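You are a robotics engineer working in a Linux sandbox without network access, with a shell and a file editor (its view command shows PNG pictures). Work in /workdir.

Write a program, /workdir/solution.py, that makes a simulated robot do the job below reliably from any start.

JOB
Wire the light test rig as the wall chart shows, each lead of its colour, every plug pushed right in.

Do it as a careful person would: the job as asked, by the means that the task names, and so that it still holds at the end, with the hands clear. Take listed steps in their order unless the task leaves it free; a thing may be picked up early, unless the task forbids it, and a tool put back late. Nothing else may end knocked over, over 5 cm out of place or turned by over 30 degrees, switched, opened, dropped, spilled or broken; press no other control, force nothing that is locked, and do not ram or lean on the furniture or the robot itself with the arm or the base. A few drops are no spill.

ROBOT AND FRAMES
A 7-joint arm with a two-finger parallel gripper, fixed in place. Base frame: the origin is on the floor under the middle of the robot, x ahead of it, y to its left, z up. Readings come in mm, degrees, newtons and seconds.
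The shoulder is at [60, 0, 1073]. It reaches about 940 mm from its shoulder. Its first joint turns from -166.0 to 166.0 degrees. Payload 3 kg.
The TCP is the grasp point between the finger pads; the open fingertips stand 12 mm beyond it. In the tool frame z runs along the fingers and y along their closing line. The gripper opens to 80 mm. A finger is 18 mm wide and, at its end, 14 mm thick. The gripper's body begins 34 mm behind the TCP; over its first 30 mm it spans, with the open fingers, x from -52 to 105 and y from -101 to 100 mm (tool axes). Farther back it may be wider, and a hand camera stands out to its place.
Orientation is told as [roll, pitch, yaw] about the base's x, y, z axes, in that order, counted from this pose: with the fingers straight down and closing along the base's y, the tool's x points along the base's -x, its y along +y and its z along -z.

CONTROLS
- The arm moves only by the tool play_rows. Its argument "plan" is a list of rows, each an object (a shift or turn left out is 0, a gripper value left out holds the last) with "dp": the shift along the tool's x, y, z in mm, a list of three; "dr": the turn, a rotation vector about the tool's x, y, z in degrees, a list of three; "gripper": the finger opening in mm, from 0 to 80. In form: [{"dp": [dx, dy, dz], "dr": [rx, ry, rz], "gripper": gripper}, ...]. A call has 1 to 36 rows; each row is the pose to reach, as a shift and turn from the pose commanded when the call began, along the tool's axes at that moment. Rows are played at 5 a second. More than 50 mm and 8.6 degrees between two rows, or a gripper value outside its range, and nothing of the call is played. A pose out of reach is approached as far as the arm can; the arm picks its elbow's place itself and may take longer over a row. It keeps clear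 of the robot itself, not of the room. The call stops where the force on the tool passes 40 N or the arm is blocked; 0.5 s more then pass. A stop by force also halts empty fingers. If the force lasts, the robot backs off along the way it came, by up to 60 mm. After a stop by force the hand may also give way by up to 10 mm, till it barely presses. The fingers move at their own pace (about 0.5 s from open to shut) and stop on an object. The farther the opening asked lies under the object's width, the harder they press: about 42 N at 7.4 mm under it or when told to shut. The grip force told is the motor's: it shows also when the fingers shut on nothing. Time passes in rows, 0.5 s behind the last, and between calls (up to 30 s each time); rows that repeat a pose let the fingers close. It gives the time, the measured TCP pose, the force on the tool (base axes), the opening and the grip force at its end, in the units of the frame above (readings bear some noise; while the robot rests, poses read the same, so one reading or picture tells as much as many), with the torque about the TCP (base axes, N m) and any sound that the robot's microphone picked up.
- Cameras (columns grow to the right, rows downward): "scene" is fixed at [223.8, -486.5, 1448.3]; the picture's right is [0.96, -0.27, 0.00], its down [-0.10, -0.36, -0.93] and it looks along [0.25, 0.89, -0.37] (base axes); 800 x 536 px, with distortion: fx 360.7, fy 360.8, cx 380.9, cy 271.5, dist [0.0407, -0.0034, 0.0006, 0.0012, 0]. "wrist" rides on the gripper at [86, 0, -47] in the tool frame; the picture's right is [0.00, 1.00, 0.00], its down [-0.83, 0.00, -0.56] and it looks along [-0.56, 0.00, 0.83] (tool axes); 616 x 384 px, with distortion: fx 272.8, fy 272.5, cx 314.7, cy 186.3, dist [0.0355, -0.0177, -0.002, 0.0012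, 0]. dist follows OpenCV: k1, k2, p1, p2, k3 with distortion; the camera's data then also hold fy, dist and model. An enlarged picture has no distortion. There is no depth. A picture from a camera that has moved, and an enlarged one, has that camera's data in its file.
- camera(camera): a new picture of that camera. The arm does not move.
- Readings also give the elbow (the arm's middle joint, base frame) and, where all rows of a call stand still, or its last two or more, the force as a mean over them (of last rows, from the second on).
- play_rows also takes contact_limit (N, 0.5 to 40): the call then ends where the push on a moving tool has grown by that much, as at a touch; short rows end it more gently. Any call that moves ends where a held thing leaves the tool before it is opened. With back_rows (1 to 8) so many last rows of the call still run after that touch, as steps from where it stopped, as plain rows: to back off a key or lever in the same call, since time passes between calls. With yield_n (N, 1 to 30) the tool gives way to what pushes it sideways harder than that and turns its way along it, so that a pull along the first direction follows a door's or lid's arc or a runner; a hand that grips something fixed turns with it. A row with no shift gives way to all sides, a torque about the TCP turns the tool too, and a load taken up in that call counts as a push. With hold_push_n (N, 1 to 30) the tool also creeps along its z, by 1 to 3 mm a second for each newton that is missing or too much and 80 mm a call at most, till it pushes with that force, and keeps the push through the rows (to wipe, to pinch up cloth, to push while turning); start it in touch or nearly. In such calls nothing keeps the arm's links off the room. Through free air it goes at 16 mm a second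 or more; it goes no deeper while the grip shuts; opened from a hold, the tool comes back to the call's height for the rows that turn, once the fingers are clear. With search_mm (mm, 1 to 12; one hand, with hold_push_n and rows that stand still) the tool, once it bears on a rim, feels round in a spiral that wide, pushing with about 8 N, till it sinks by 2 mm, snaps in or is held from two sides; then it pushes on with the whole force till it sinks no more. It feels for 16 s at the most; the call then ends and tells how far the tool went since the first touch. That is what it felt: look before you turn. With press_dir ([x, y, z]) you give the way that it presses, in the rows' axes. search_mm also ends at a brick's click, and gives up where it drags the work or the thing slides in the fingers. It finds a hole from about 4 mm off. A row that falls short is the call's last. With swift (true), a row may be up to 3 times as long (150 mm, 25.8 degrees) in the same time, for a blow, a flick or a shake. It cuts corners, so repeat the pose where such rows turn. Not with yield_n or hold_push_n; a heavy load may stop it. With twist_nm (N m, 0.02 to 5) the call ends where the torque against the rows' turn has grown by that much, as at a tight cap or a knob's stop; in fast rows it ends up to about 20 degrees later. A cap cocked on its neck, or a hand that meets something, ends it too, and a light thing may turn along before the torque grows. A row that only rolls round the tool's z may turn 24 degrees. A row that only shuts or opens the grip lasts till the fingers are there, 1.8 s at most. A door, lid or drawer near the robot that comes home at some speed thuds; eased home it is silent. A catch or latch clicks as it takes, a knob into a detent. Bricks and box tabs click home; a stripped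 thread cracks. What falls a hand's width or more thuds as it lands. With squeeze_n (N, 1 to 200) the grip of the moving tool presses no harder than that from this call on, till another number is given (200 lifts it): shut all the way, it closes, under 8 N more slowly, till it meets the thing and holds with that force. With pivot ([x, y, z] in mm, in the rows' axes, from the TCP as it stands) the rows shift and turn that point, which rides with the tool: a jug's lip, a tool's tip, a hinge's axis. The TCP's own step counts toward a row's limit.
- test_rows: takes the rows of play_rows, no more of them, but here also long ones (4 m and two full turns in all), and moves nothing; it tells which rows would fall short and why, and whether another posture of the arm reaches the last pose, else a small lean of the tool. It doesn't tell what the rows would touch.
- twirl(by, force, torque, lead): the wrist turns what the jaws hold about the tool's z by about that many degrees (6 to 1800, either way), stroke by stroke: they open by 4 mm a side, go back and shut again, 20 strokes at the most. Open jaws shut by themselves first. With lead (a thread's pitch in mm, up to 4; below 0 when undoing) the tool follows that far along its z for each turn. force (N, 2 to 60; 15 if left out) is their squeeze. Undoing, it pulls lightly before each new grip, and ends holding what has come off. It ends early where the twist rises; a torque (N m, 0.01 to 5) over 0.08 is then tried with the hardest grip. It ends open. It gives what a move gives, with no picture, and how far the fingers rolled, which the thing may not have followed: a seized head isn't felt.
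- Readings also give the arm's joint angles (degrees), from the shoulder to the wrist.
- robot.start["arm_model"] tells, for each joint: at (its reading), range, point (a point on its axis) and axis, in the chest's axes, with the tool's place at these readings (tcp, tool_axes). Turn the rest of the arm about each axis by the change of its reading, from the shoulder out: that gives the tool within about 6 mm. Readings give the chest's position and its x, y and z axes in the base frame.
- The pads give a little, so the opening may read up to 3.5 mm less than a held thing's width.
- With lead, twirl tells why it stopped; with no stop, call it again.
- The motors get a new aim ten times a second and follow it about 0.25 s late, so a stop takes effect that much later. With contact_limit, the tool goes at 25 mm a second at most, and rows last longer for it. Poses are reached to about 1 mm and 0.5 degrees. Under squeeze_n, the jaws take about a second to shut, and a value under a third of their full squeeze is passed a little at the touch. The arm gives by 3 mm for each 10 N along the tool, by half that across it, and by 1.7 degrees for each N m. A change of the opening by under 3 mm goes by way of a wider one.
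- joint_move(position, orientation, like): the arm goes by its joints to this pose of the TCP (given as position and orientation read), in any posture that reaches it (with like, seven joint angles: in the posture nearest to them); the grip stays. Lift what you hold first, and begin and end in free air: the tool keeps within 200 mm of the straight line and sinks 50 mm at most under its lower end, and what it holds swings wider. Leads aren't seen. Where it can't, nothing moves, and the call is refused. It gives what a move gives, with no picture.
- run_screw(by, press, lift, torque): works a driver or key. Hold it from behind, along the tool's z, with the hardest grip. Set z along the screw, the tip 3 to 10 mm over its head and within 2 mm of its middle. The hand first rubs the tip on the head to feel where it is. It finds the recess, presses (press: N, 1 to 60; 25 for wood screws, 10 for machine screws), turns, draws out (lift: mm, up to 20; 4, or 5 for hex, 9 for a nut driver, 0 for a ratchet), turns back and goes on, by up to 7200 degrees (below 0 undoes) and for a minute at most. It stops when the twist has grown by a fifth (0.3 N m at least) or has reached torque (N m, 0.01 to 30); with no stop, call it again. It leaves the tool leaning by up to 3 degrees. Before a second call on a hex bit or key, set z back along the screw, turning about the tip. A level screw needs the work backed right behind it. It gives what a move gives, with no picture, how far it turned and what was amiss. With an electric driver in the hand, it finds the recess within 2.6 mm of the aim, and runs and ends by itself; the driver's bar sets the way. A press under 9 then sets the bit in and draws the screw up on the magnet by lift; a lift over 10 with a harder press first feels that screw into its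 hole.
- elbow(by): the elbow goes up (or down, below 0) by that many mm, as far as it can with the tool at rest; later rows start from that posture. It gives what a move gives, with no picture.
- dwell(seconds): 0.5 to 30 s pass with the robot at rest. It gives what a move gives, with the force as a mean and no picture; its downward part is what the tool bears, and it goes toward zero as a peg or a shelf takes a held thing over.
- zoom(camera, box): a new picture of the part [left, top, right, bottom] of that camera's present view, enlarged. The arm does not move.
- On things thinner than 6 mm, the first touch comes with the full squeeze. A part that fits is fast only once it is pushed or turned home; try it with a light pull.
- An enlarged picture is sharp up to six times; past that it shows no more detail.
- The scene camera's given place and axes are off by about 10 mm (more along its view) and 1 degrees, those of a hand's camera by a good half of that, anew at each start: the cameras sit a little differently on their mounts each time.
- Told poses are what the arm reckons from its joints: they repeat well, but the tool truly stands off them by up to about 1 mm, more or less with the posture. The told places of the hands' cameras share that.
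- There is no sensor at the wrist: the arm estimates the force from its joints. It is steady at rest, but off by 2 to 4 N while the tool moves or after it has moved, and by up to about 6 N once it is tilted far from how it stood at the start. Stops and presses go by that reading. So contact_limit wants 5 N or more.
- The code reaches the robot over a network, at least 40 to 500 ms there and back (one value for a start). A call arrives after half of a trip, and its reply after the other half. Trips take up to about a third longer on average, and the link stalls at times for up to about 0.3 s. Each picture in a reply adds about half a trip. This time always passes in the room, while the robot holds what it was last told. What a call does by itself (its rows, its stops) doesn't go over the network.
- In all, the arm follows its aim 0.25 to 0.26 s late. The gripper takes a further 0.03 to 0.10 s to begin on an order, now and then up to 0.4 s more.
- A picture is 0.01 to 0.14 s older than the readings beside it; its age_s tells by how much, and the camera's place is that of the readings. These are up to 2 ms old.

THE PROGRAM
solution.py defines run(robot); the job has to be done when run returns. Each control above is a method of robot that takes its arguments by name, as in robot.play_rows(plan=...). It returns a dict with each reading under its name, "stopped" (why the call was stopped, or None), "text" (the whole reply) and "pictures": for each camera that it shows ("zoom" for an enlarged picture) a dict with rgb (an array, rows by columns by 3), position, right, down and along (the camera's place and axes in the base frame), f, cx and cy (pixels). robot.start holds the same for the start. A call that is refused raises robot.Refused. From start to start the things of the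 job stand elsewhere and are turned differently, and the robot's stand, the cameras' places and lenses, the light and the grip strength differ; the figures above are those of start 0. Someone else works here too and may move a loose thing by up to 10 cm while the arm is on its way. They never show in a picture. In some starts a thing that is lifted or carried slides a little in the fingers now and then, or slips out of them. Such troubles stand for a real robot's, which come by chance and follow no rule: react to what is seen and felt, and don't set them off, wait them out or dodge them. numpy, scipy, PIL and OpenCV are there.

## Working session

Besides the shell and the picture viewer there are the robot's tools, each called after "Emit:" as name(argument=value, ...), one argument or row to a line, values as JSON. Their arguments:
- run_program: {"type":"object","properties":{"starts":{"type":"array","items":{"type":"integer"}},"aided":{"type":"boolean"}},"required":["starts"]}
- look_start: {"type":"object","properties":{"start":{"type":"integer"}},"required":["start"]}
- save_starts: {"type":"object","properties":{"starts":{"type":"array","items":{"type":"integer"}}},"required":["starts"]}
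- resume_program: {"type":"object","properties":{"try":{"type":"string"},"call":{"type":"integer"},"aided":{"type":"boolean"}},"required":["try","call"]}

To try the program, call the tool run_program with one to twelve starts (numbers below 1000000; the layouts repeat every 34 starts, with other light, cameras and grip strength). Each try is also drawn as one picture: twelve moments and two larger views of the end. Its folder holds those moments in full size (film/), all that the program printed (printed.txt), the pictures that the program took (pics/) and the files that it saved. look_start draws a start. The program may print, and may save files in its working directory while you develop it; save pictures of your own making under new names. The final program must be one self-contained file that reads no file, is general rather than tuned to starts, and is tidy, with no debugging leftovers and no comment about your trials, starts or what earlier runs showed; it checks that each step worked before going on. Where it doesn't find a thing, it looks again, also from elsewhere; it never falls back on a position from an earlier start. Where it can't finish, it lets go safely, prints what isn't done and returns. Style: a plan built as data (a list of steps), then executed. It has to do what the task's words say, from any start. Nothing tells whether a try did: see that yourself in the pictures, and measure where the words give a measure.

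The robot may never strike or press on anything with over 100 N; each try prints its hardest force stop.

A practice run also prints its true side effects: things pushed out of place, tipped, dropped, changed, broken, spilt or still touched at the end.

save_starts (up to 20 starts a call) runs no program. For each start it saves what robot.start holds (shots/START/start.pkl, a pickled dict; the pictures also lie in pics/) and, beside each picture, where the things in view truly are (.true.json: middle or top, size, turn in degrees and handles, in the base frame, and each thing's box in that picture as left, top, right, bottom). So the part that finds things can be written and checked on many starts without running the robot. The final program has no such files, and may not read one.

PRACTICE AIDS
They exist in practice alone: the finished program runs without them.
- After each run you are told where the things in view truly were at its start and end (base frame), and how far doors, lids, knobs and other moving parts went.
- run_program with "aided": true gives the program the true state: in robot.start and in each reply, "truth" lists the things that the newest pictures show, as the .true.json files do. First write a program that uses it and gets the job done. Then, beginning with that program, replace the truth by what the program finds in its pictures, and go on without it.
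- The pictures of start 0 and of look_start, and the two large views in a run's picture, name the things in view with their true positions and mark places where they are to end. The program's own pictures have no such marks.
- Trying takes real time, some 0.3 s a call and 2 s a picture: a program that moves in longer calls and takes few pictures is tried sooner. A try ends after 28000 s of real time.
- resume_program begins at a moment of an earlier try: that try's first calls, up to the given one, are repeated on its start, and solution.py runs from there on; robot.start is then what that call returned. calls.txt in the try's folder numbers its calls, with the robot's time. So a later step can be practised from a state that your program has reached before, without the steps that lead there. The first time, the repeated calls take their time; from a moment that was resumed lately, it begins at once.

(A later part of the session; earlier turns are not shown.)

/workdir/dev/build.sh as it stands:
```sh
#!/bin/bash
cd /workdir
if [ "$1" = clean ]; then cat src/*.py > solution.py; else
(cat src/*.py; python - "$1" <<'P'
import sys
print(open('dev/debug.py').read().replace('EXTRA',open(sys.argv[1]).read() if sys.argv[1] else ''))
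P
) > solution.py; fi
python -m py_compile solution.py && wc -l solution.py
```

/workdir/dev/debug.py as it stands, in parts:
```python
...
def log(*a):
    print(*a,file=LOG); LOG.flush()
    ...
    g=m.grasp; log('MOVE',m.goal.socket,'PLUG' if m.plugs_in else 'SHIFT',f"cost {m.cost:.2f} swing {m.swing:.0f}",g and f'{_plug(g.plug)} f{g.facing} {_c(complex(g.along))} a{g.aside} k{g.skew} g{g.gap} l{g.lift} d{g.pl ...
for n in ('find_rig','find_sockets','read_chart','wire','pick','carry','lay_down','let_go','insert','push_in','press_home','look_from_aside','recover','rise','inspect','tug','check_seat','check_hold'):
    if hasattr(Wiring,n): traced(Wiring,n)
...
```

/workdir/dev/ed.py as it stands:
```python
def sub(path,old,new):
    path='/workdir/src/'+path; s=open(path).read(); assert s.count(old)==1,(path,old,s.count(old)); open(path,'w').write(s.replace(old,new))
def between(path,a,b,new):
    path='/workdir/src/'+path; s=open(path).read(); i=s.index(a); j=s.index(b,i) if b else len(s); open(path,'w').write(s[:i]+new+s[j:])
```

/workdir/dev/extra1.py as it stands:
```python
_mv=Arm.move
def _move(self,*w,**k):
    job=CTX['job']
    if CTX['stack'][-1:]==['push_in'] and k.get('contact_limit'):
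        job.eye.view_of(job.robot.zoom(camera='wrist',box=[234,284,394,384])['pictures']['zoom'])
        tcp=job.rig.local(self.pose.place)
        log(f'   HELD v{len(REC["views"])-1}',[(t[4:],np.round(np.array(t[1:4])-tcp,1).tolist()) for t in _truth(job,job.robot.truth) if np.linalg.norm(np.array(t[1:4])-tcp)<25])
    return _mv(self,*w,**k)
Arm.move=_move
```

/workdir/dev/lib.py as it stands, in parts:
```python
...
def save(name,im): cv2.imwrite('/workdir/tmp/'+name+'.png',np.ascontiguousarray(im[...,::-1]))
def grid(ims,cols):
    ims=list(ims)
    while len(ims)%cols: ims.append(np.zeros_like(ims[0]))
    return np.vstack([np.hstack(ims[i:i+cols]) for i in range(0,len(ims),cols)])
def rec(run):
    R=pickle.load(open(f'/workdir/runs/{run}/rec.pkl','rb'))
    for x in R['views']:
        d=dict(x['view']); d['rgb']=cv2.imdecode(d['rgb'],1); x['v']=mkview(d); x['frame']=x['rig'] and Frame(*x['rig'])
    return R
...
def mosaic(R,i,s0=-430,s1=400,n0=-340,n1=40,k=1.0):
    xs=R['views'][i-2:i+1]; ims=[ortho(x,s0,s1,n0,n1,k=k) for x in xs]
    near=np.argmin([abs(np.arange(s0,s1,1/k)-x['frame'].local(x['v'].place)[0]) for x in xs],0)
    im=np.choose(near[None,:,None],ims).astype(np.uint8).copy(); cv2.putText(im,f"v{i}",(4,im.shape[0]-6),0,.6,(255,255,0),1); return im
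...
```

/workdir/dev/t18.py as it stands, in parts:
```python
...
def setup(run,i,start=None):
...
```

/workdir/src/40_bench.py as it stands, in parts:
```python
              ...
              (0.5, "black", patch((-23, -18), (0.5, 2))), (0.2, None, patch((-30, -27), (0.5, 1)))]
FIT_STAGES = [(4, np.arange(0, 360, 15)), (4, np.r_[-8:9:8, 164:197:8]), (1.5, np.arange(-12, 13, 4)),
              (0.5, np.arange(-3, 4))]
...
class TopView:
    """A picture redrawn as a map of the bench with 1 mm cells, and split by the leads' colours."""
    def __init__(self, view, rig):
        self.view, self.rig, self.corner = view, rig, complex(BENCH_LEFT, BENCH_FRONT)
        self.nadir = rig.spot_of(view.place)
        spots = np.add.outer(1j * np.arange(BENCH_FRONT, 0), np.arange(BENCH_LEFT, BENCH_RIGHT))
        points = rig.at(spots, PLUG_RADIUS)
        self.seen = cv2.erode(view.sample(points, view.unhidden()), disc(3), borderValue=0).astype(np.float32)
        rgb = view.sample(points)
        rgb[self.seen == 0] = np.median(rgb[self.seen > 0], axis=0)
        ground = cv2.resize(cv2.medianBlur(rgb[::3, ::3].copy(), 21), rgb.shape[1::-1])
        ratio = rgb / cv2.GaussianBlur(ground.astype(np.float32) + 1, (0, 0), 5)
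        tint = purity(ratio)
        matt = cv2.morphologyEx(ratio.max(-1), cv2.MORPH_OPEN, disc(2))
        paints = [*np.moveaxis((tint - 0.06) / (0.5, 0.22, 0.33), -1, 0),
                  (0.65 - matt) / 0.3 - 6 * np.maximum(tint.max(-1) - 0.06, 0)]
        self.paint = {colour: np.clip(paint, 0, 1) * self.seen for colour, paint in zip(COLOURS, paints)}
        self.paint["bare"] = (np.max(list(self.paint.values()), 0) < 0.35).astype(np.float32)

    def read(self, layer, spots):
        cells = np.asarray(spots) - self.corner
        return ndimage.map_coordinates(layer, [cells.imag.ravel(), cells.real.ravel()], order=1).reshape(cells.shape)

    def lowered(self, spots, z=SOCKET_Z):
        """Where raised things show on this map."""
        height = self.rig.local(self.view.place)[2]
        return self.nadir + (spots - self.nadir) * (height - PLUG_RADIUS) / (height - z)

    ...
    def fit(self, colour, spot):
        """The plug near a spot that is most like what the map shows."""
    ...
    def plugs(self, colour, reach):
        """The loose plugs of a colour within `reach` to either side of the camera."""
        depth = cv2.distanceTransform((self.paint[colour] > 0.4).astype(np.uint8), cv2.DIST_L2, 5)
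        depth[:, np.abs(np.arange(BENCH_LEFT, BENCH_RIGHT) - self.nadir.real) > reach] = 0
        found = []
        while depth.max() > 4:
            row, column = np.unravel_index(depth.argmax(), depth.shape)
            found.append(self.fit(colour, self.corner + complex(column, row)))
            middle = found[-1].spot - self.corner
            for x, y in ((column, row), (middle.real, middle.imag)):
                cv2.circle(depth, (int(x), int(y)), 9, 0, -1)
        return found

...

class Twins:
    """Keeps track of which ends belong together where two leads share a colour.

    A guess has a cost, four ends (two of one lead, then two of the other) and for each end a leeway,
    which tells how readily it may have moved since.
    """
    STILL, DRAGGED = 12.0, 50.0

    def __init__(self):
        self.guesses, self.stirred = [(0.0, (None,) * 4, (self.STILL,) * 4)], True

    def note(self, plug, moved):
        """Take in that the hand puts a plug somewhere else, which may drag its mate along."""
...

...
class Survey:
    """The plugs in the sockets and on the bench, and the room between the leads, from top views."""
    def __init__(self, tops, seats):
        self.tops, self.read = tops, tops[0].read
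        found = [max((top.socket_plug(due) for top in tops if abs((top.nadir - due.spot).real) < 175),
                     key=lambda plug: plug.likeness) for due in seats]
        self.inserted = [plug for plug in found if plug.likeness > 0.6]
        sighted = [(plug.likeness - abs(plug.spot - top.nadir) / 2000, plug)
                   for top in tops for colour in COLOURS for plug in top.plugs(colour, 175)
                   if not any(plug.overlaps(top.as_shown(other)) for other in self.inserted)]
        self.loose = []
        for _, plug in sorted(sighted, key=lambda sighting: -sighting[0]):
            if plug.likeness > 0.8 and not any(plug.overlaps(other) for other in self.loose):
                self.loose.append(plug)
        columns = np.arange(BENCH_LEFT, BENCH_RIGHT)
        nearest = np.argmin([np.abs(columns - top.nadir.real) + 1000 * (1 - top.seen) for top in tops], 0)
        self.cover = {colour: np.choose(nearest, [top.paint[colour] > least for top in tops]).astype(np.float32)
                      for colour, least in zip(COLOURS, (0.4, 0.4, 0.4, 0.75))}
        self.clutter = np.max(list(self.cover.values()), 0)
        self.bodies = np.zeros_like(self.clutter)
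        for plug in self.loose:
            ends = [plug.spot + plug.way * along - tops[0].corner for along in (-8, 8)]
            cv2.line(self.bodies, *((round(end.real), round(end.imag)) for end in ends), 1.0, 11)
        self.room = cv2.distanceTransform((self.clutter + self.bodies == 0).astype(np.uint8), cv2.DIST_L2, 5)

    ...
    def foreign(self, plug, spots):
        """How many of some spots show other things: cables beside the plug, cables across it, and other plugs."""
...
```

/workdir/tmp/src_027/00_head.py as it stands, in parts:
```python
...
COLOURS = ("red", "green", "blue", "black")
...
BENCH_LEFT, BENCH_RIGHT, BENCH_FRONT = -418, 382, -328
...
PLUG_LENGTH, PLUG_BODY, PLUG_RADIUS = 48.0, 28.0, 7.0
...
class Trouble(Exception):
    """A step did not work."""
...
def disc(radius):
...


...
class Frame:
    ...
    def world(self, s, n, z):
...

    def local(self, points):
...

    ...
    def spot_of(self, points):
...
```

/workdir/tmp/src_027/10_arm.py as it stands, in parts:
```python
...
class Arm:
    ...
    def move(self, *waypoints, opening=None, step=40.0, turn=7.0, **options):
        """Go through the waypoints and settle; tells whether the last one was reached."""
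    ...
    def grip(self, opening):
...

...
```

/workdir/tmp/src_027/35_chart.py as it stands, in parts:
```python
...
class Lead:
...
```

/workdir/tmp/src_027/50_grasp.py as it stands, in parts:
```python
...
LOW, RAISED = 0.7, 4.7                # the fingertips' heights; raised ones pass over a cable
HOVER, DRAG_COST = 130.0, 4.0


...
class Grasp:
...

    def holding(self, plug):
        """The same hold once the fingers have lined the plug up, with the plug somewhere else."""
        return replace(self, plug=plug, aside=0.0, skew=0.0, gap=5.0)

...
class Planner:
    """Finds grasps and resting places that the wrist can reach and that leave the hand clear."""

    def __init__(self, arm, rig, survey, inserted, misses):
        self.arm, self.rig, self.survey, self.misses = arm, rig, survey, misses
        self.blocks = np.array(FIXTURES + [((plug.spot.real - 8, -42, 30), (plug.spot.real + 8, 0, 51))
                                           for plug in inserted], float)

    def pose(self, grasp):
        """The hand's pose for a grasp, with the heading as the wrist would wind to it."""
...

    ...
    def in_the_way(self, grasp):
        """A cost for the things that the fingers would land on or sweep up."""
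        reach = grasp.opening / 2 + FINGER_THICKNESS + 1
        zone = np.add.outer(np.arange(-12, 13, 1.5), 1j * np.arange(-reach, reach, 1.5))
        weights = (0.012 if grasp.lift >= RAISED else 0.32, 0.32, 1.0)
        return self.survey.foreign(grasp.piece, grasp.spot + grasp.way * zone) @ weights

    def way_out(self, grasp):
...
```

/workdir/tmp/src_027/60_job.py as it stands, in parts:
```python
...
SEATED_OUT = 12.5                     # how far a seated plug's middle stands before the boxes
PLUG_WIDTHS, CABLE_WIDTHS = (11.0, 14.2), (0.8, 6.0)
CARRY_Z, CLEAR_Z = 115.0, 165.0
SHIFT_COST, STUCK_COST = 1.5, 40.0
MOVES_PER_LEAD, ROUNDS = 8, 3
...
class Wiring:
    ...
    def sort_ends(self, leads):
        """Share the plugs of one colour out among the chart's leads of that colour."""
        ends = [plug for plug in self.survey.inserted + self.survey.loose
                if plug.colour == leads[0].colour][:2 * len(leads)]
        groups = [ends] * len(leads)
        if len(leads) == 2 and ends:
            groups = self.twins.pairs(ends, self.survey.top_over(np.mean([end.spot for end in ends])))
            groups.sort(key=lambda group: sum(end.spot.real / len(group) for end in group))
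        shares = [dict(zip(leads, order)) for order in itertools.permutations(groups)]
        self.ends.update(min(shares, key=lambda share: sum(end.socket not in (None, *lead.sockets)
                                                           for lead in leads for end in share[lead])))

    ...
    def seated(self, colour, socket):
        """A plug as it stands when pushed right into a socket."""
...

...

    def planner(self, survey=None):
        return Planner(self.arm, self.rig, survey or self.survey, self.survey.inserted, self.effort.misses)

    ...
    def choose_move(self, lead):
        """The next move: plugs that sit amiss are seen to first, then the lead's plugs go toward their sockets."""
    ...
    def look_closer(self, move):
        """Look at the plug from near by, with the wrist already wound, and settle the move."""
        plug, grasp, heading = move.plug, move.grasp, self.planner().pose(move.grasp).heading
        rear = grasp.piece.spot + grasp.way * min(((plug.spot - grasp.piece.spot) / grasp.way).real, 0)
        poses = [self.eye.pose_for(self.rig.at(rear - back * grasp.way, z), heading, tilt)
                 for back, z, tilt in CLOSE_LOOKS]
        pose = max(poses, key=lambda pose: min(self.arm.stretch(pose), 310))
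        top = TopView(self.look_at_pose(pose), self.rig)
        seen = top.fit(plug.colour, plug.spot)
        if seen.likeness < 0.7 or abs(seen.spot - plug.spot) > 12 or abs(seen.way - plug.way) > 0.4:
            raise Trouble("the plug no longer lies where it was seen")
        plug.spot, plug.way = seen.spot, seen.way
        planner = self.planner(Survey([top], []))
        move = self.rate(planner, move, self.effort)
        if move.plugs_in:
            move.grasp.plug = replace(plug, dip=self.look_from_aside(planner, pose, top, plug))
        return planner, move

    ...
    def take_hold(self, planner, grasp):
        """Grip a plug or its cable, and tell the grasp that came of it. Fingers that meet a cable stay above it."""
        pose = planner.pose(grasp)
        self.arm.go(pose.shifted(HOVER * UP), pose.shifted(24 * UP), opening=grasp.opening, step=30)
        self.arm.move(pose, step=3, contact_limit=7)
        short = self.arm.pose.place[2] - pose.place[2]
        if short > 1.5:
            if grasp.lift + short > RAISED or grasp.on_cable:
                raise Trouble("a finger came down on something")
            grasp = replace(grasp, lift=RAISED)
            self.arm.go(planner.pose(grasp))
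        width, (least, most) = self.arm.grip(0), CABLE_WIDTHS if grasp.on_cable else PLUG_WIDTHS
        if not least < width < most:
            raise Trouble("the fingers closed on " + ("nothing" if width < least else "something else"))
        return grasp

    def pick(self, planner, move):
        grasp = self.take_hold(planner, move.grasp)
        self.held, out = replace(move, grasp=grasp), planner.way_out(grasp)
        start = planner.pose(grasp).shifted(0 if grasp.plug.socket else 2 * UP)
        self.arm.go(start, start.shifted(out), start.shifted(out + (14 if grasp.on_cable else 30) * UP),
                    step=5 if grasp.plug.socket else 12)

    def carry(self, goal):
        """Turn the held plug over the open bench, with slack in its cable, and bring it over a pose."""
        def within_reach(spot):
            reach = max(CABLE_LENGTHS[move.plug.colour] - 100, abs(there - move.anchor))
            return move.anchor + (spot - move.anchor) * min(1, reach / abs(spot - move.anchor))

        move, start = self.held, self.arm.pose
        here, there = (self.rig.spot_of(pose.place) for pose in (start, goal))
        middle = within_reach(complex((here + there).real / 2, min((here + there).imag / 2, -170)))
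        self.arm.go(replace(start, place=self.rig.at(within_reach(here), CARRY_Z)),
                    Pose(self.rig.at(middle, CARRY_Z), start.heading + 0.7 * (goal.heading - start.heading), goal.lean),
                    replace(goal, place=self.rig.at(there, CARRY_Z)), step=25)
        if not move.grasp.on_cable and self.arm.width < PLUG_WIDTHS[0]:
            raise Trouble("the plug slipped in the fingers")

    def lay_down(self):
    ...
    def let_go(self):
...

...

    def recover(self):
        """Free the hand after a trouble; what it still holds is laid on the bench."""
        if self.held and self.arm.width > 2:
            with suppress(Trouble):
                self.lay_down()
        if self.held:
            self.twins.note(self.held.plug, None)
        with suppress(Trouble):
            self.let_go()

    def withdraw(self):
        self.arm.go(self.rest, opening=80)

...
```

View /workdir/tmp/b.png

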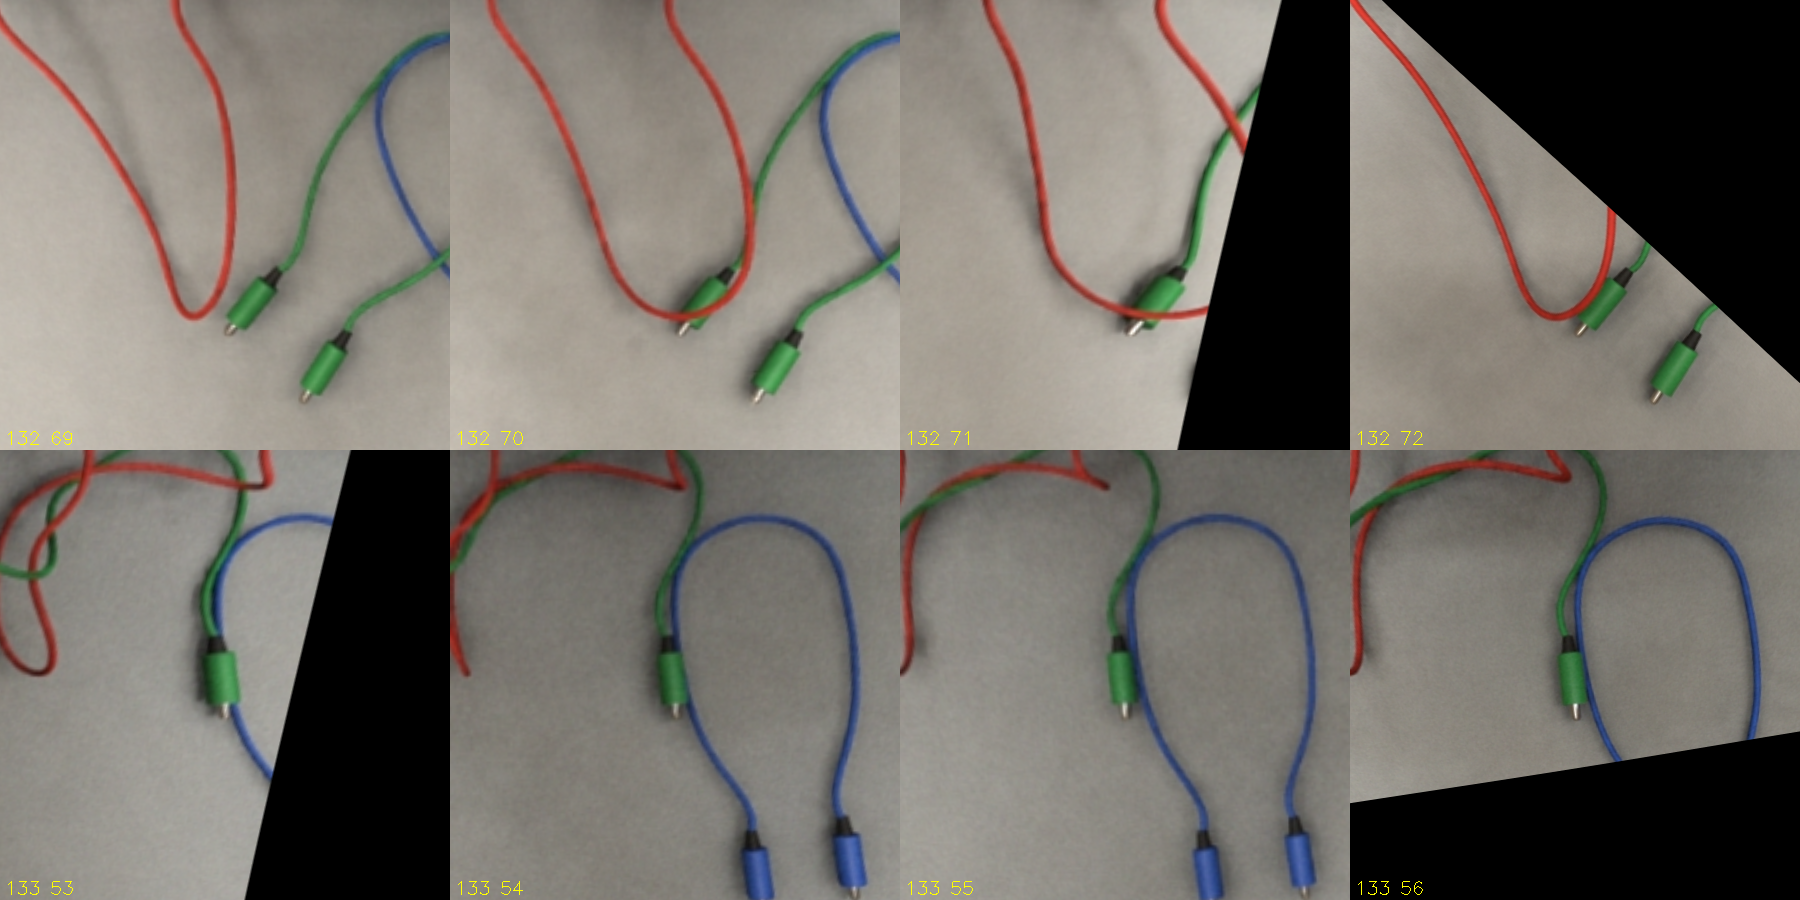

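```bash
cd /workdir && cat > dev/t41.py <<'E'
exec(open('/workdir/dev/lib.py').read())
import time
def hanging(self,other):
    """A map of the cables that hang over the bench"""
    spots=np.add.outer(1j*np.arange(BENCH_FRONT,0),np.arange(BENCH_LEFT,BENCH_RIGHT))
    def at(top,layer,z):
        cells=top.lowered(spots,z)-top.corner
        return cv2.remap(layer,cells.real.astype(np.float32),cells.imag.astype(np.float32),cv2.INTER_NEAREST)
    out=np.zeros(spots.shape,np.uint8)
    for colour in COLOURS:
        a,b=((top.paint[colour]>0.45).astype(np.uint8) for top in (self,other))
        low=np.max([at(self,a,z)&at(other,b,z) for z in (2,7)],0)
        low=cv2.dilate(low,disc(5))
        a,b=a&(1-low),b&(1-low)
        for z in range(14,60,4): out|=at(self,a,z)&at(other,b,z)
    return out
IM=[]
for a in sys.argv[1:]:
    run,i=a.split(':'); i=int(i); R=rec(run); xs=R['views'][i-2:i+1]
    tops=[TopView(x['v'],x['frame']) for x in xs]; t=time.time()
    H=hanging(tops[0],tops[1])|hanging(tops[1],tops[2]); print(time.time()-t)
    im=mosaic(R,i,BENCH_LEFT,BENCH_RIGHT,BENCH_FRONT,0); im[H[::-1]>0]=(255,255,0); IM.append(im)
save('b',grid(IM,2))
E
grep -h -B12 "TROUBLE in pick" runs/018_start105/log.txt runs/018_start113/log.txt | grep -E "SURVEY|MOVE|TROUB" | cut -c1-120; python3 dev/t41.py 027_start132:71 027_start130:59 027_start133:55 027_start128:45 027_start128:13 027_start132:115 018_start113:69 027_start124:55
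```

```text
SURVEY v69 b(264,-210)@-152:1.46 b(309,-188)@-146:1.46 | IN supUT:1.1,2 dimIN:1.1,2 dimUT:1.1,1 splIN:1.1,1 spl C:1.1,2 
MOVE blue IN PLUG cost 0.67 swing 146 b(309,-188)@-146 f1 (-6,0) a0 k20 g6 l0.7 d0.0
  v71 MOVE blue IN PLUG cost 0.67 swing 146 b(309,-188)@-146 f1 (-6,0) a0 k20 g6 l0.7 d24
TROUBLE in pick the fingers closed on nothing
0.27912068367004395
0.2970292568206787
0.27273106575012207
0.27434396743774414
0.28731679916381836
0.27437639236450195
0.27666616439819336
0.2770838737487793
```

View /workdir/tmp/b.png

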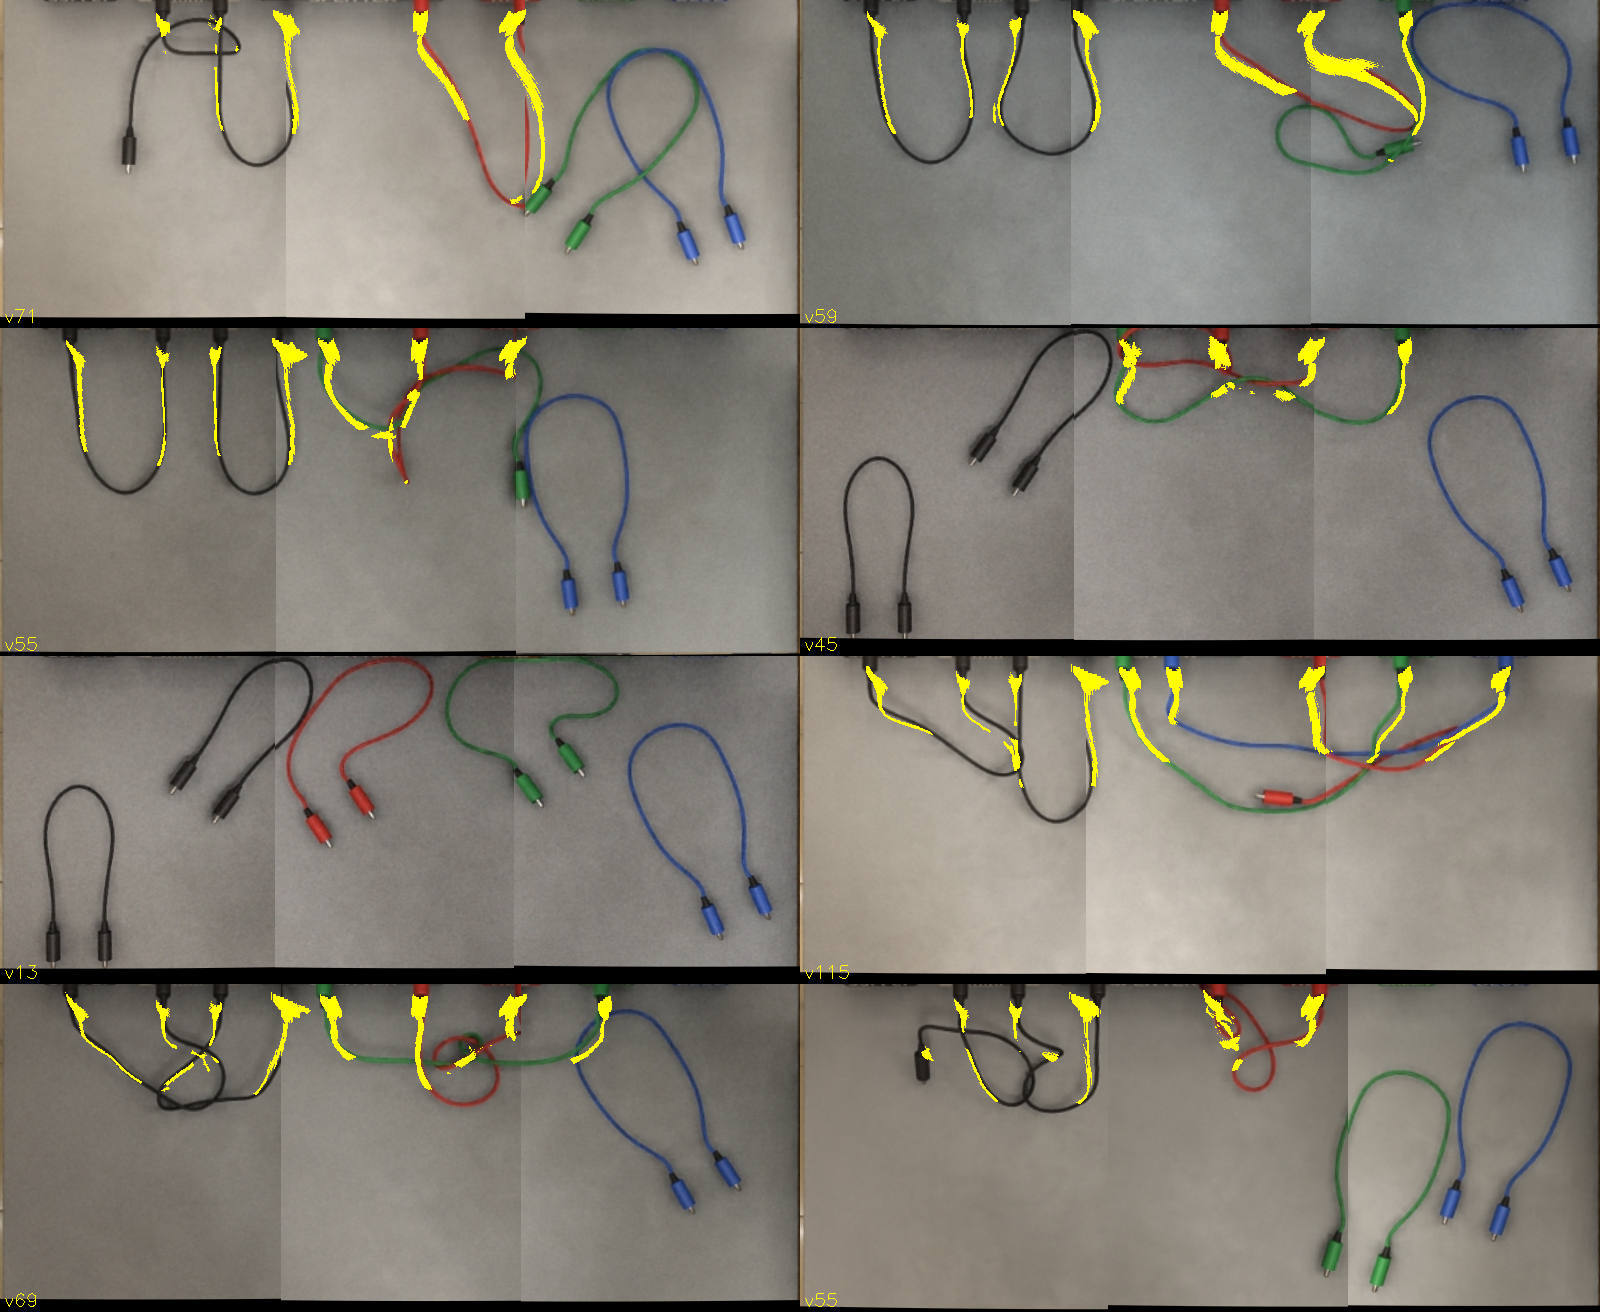

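```bash
cd /workdir && python3 - <<'E'
exec(open('dev/ed.py').read())
# hanging cables
sub('40_bench.py','''FIT_STAGES = [''','''BENCH_MAP = np.add.outer(1j * np.arange(BENCH_FRONT, 0), np.arange(BENCH_LEFT, BENCH_RIGHT))
FIT_STAGES = [''')
sub('40_bench.py','''        self.view, self.rig, self.corner = view, rig, complex(BENCH_LEFT, BENCH_FRONT)
        self.nadir = rig.spot_of(view.place)
        spots = np.add.outer(1j * np.arange(BENCH_FRONT, 0), np.arange(BENCH_LEFT, BENCH_RIGHT))
        points = rig.at(spots, PLUG_RADIUS)
''','''        self.view, self.rig, self.corner = view, rig, BENCH_MAP[0, 0]
        self.nadir = rig.spot_of(view.place)
        points = rig.at(BENCH_MAP, PLUG_RADIUS)
''')
sub('40_bench.py','''        depth[:, np.abs(np.arange(BENCH_LEFT, BENCH_RIGHT) - self.nadir.real) > reach] = 0
''','''        depth[np.abs((BENCH_MAP - self.nadir).real) > reach] = 0
''')
sub('40_bench.py','''            found.append(self.fit(colour, self.corner + complex(column, row)))''','''            found.append(self.fit(colour, BENCH_MAP[row, column]))''')
sub('40_bench.py','''        columns = np.arange(BENCH_LEFT, BENCH_RIGHT)
        nearest = np.argmin([np.abs(columns - top.nadir.real) + 1000 * (1 - top.seen) for top in tops], 0)
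''','''        nearest = np.argmin([np.abs((BENCH_MAP - top.nadir).real) + 1000 * (1 - top.seen) for top in tops], 0)
''')
sub('40_bench.py','''class Twins:''','''def hanging_cables(tops):
    """A map of the cables that two top views agree on only at some height over the bench."""
    def shared(masks, z):
        cells = [(top.lowered(BENCH_MAP, z) - top.corner).astype(np.complex64) for top in tops]
        return np.bitwise_and(*(cv2.remap(mask, cell.real, cell.imag, cv2.INTER_NEAREST)
                                for mask, cell in zip(masks, cells)))

    drawn = [np.stack([top.paint[colour] > 0.45 for colour in COLOURS], -1).astype(np.uint8) for top in tops]
    lying = cv2.dilate(shared(drawn, 2) | shared(drawn, PLUG_RADIUS), disc(5))
    return np.max([shared([mask & ~lying for mask in drawn], z) for z in range(14, 60, 4)], (0, 3))


class Twins:''')
sub('40_bench.py','''        self.bodies = np.zeros_like(self.clutter)
''','''        self.bodies, self.hanging = np.zeros((2, *BENCH_MAP.shape), np.float32)
        for pair in zip(tops, tops[1:]):
            self.hanging[hanging_cables(pair) > 0] = 1
''')
sub('40_bench.py','if plug.likeness > 0.6]','if plug.likeness > 0.45]')
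sub('40_bench.py','if plug.likeness > 0.8 and','if plug.likeness > 0.55 and')
sub('50_grasp.py','''    def __init__(self, arm, rig, survey, inserted, misses):
        self.arm, self.rig, self.survey, self.misses = arm, rig, survey, misses
''','''    def __init__(self, arm, rig, survey, close_survey, misses):
        self.arm, self.rig, self.misses = arm, rig, misses
        self.survey, self.hanging = close_survey or survey, survey.hanging
''')
sub('50_grasp.py','for plug in inserted], float)','for plug in survey.inserted], float)')
sub('50_grasp.py','''        zone = np.add.outer(np.arange(-12, 13, 1.5), 1j * np.arange(-reach, reach, 1.5))
        weights = (0.012 if grasp.lift >= RAISED else 0.32, 0.32, 1.0)
        return self.survey.foreign(grasp.piece, grasp.spot + grasp.way * zone) @ weights
''','''        zone = grasp.spot + grasp.way * np.add.outer(np.arange(-12, 13, 1.5), 1j * np.arange(-reach, reach, 1.5))
        weights = (0.012 if grasp.lift >= RAISED else 0.32, 0.32, 1.0)
        return self.survey.foreign(grasp.piece, zone) @ weights + 0.15 * self.survey.read(self.hanging, zone).sum()
''')
sub('50_grasp.py','''    def holding(self, plug):''','''    def fits(self, width):
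        """Whether shut fingers stand as far apart as this grasp should leave them."""
        least, most = CABLE_WIDTHS if self.on_cable else PLUG_WIDTHS
        return least < width < most

    def holding(self, plug):''')
sub('50_grasp.py','''HOVER, DRAG_COST = 130.0, 4.0
''','''PLUG_WIDTHS, CABLE_WIDTHS = (11.0, 14.2), (0.8, 6.0)
HOVER, DRAG_COST = 130.0, 4.0
''')
sub('60_job.py','''PLUG_WIDTHS, CABLE_WIDTHS = (11.0, 14.2), (0.8, 6.0)
''','')
sub('60_job.py','''    def planner(self, survey=None):
        return Planner(self.arm, self.rig, survey or self.survey, self.survey.inserted, self.effort.misses)''','''    def planner(self, close_survey=None):
        return Planner(self.arm, self.rig, self.survey, close_survey, self.effort.misses)''')
sub('60_job.py','''        """Share the plugs of one colour out among the chart's leads of that colour."""
        ends = [plug for plug in self.survey.inserted + self.survey.loose
                if plug.colour == leads[0].colour][:2 * len(leads)]
''','''        """Share the likeliest plugs of one colour out among the chart's leads of that colour."""
        ends = sorted((plug for plug in self.survey.inserted + self.survey.loose if plug.colour == leads[0].colour),
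                      key=lambda plug: -plug.likeness - 0.4 * bool(plug.socket))[:2 * len(leads)]
''')
sub('60_job.py','if seen.likeness < 0.7 or','if seen.likeness < 0.45 or')
sub('60_job.py','''        width, (least, most) = self.arm.grip(0), CABLE_WIDTHS if grasp.on_cable else PLUG_WIDTHS
        if not least < width < most:
            raise Trouble("the fingers closed on " + ("nothing" if width < least else "something else"))
''','''        if not grasp.fits(self.arm.grip(0)):
            raise Trouble(f"the fingers closed to {self.arm.width:.1f} mm, not on what they were to grip")
''')
sub('60_job.py','''                    step=5 if grasp.plug.socket else 12)

''','''                    step=5 if grasp.plug.socket else 12)
        self.check_hold()

    def check_hold(self):
        if not self.held.grasp.fits(self.arm.width):
            raise Trouble("the lead slipped in the fingers")

''')
sub('60_job.py','''        if not move.grasp.on_cable and self.arm.width < PLUG_WIDTHS[0]:
            raise Trouble("the plug slipped in the fingers")
''','''        self.check_hold()
''')
between('60_job.py','    def recover(self):','    def withdraw(self):','''    def lower(self):
        """Bring whatever the fingers have caught down over the open bench, so that it does not fall."""
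        s, n, z = self.rig.local(self.arm.pose.place)
        if z > 40 and self.arm.width > CABLE_WIDTHS[0]:
            self.arm.move(*(replace(self.arm.pose, place=self.rig.world(s, min(n, -130), height))
                            for height in (z, 35)), step=10, contact_limit=12)

    def recover(self):
        """Free the hand after a trouble; what it still holds is laid on the bench."""
        with suppress(Trouble):
            if self.held:
                self.check_hold()
                self.lay_down()
        with suppress(Trouble):
            if self.held:
                self.twins.note(self.held.plug, None)
                self.lower()
        with suppress(Trouble):
            self.let_go()

''')
E
cat dev/ed.py; grep -n "def withdraw" -B3 -A3 src/60_job.py; python3 dev/t28.py 027_start132:71:3 027_start130:59:3 027_start133:55:3 027_start124:55:0 027_start132:115:2 014_start30:50:3
```

```text
def sub(path,old,new):
    path='/workdir/src/'+path; s=open(path).read(); assert s.count(old)==1,(path,old,s.count(old)); open(path,'w').write(s.replace(old,new))
def between(path,a,b,new):
    path='/workdir/src/'+path; s=open(path).read(); i=s.index(a); j=s.index(b,i) if b else len(s); open(path,'w').write(s[:i]+new+s[j:])
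360-        with suppress(Trouble):
361-            self.let_go()
362-
363:    def withdraw(self):
364-        self.arm.go(self.rest, opening=80)
365-
366-    def wire(self, lead):
027_start132:71:3 ('splitter A', 'PLUG', (0.0), ((159-235j), (-6.0), 0, 0, 0.7)) 0.8 ['dimmer IN', 'splitter IN', 'red IN', 'green IN', 'blue IN']
027_start130:59:3 ('splitter A', 'PLUG', (2.27), ((181-148j), (-6.0), 0, 0, 4.7)) 0.1 ['dimmer IN', 'splitter IN', 'red IN', 'green IN', 'blue IN']
027_start133:55:3 ('green IN', 'SHIFT', (4.53), ((103-157j), np.int64(14), 0, 0, 4.7)) 0.1 ['dimmer IN', 'red IN', 'green IN', 'splitter IN', 'blue IN']
    laid (152-133j) -30
027_start124:55:0 ('supply OUT', 'SHIFT', (3.66), ((-296-82j), np.int64(14), 0, 0, 0.7)) 0.2 ['dimmer IN', 'splitter IN', 'red IN', 'green IN', 'blue IN']
    laid (-313-133j) 120
027_start132:115:2 ('splitter C', 'PLUG', (2.51), ((59-142j), (-6.0), 0, -10, 4.7)) 0.1 ['red IN', 'green IN', 'dimmer IN', 'splitter IN', 'blue IN']
014_start30:50:3 ('splitter A', 'PLUG', (0.0), ((160-235j), (-6.0), 0, 0, 0.7)) 0.7 ['dimmer IN', 'splitter IN', 'red IN', 'green IN', 'blue IN']
```

```bash
cd /workdir && cat > dev/t42.py <<'E'
exec(open('/workdir/dev/t18.py').read().split("if __name__")[0])
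import re,functools
from multiprocessing import Pool
rec=functools.lru_cache(1)(rec)
def work(run):
    L=[l for l in open(f'runs/{run}/log.txt') if l.startswith(('SURVEY','MOVE'))]; out=[]; n=0
    for a,b in zip(L,L[1:]):
        if not(a.startswith('SURVEY') and b.startswith('MOVE')): continue
        i=int(a.split()[1][1:]); m=re.match(r'MOVE (\w+ \w+) (\w+) cost ([\d.]+)',b)
        job=setup(run,i); R=rec(run); fr=job.rig
        # true colours of the sockets
        col={}
        for x in R['views'][-3:]:
            for t in x['truth'] or []:
                if 'plug' in t['name']:
                    s,nn,z=fr.local(t['centre'])
                    for k,v in R['sockets'].items():
                        if z>35 and abs(complex(s,nn)-complex(v,-12))<8: col[k]=t['name'].split()[0]
        if len(col)<10: break
        job.leads=job.leads[:2]+[Lead(c,(next(k for k in col if col[k]==c and k.startswith('spl')),c+' IN')) for c in COLOURS[:3]]
        job.survey=Survey(job.survey.tops,[job.seated(l.colour,s) for l in job.leads for s in l.sockets if s in job.filled])
        for c in COLOURS: job.sort_ends([l for l in job.leads if l.colour==c])
        lead=next(l for l in job.leads if m[1] in l.sockets); n+=1
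        try: mv=job.choose_move(lead)
        except Trouble as e: out.append(f'{run} v{i} {b.strip()[:70]} -> {e}'); continue
        g=mv.grasp
        if abs(mv.cost-float(m[3]))>0.6 and (abs(mv.cost-1.5-float(m[3]))>0.3 and abs(mv.cost+1.5-float(m[3]))>0.3):
            out.append(f"{run} v{i} {b.strip()[:90]} -> {mv.goal.socket} {'PLUG' if mv.plugs_in else 'SHIFT'} {mv.cost:.2f} {g and np.round(g.plug.spot)} {g and np.round(g.along)} l{g and g.lift}")
    return n,out
if __name__=='__main__':
    runs=[r for r in sorted(os.listdir('runs')) if re.match(sys.argv[1],r)]
    with Pool(2) as P: O=P.map(work,runs,1)
    print(sum(n for n,_ in O)); print('\n'.join(sum((o for _,o in O),[])))
E
time python3 dev/t42.py '018|027' 2>&1 | cut -c1-210 | tail -40
```

```text
282
018_start121 v75 MOVE splitter A PLUG cost 0.00 swing -82 g(72,-212)@82 f1 (-6,0) a0 k0 g6 l0.7 d0.0 -> splitter A PLUG 0.74 (72-212j) -6.0 l0.7
027_start124 v23 MOVE red IN PLUG cost 2.59 swing 137 r(9,-153)@-137 f1 (-6,0) a0 k-20 g6 l0.7 d0.0 -> red IN SHIFT 1.57 (9-153j) 0 l0.7
027_start124 v41 MOVE dimmer IN SHIFT cost 2.61 swing 221 k(-290,-155)@139 f-1 (14,0) a0 k15 g4.5 l0.7 d0.0 -> dimmer OUT SHIFT 0.00 (-204-14j) -6.0 l0.7
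027_start124 v59 MOVE supply OUT PLUG cost 0.87 swing -194 k(-315,-123)@-166 f1 (-6,0) a-16 k10 g6 l0.7 d0. -> supply OUT SHIFT 2.04 (-315-123j) 14 l0.7
027_start127 v63 MOVE splitter B PLUG cost 0.93 swing -30 b(173,-81)@30 f1 (-6,0) a0 k0 g6 l4.7 d0.0 -> splitter IN SHIFT 0.00 (-132-12j) -6.0 l0.7
027_start130 v59 MOVE splitter A PLUG cost 1.44 swing 74 g(181,-148)@-74 f1 (-6,0) a0 k0 g6 l4.7 d0.0 -> splitter A PLUG 2.27 (181-148j) -6.0 l4.7
027_start130 v64 MOVE splitter A SHIFT cost 4.95 swing 80 g(181,-147)@-80 f1 (0,0) a-14 k0 g4.5 l4.7 d0.0 -> splitter A PLUG 1.45 (181-147j) -6.0 l4.7
027_start132 v23 MOVE supply OUT PLUG cost 2.51 swing -188 k(-255,-152)@-172 f1 (-6,0) a0 k10 g6 l4.7 d0.0 -> supply OUT PLUG 0.64 (-256-152j) -6.0 l0.7
027_start132 v27 MOVE supply OUT SHIFT cost 4.58 swing -188 k(-255,-153)@-172 f1 (0,0) a0 k0 g4.5 l0.7 d0.0 -> supply OUT PLUG 0.66 (-255-153j) -6.0 l0.7
027_start132 v31 MOVE supply OUT SHIFT cost 6.74 swing -188 k(-255,-152)@-172 f1 (0,0) a0 k0 g4.5 l4.7 d0.0 -> supply OUT PLUG 0.69 (-255-153j) -6.0 l0.7
027_start132 v35 MOVE supply OUT SHIFT cost 7.69 swing -188 k(-255,-153)@-172 f-1 (-63,19) a0.0 k25 g4.0 l0 -> supply OUT PLUG 0.71 (-255-153j) -6.0 l0.7
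027_start132 v39 MOVE supply OUT SHIFT cost 8.52 swing -188 k(-255,-153)@-172 f1 (7,0) a0 k0 g4.5 l4.7 d0.0 -> supply OUT PLUG 0.57 (-255-153j) -6.0 l0.7
027_start132 v43 MOVE supply OUT SHIFT cost 9.69 swing -188 k(-255,-153)@-172 f-1 (-68,27) a0.0 k50 g4.0 l0 -> supply OUT PLUG 0.72 (-255-153j) -6.0 l0.7
027_start132 v71 MOVE green IN PLUG cost 0.84 swing -138 g(119,-199)@138 f1 (-6,0) a0 k0 g6 l4.7 d0.0 -> splitter A PLUG 0.00 (159-235j) -6.0 l0.7
real	4m36.593s
user	8m54.992s
sys	0m3.050s
```

```bash
cd /workdir && awk 'length>120{print FILENAME": "FNR}' src/*.py; sed -i "s/'check_seat','check_hold')/'check_seat','check_hold','lower')/" dev/debug.py && dev/build.sh dev/extra1.py
```

```text
1453 solution.py
```

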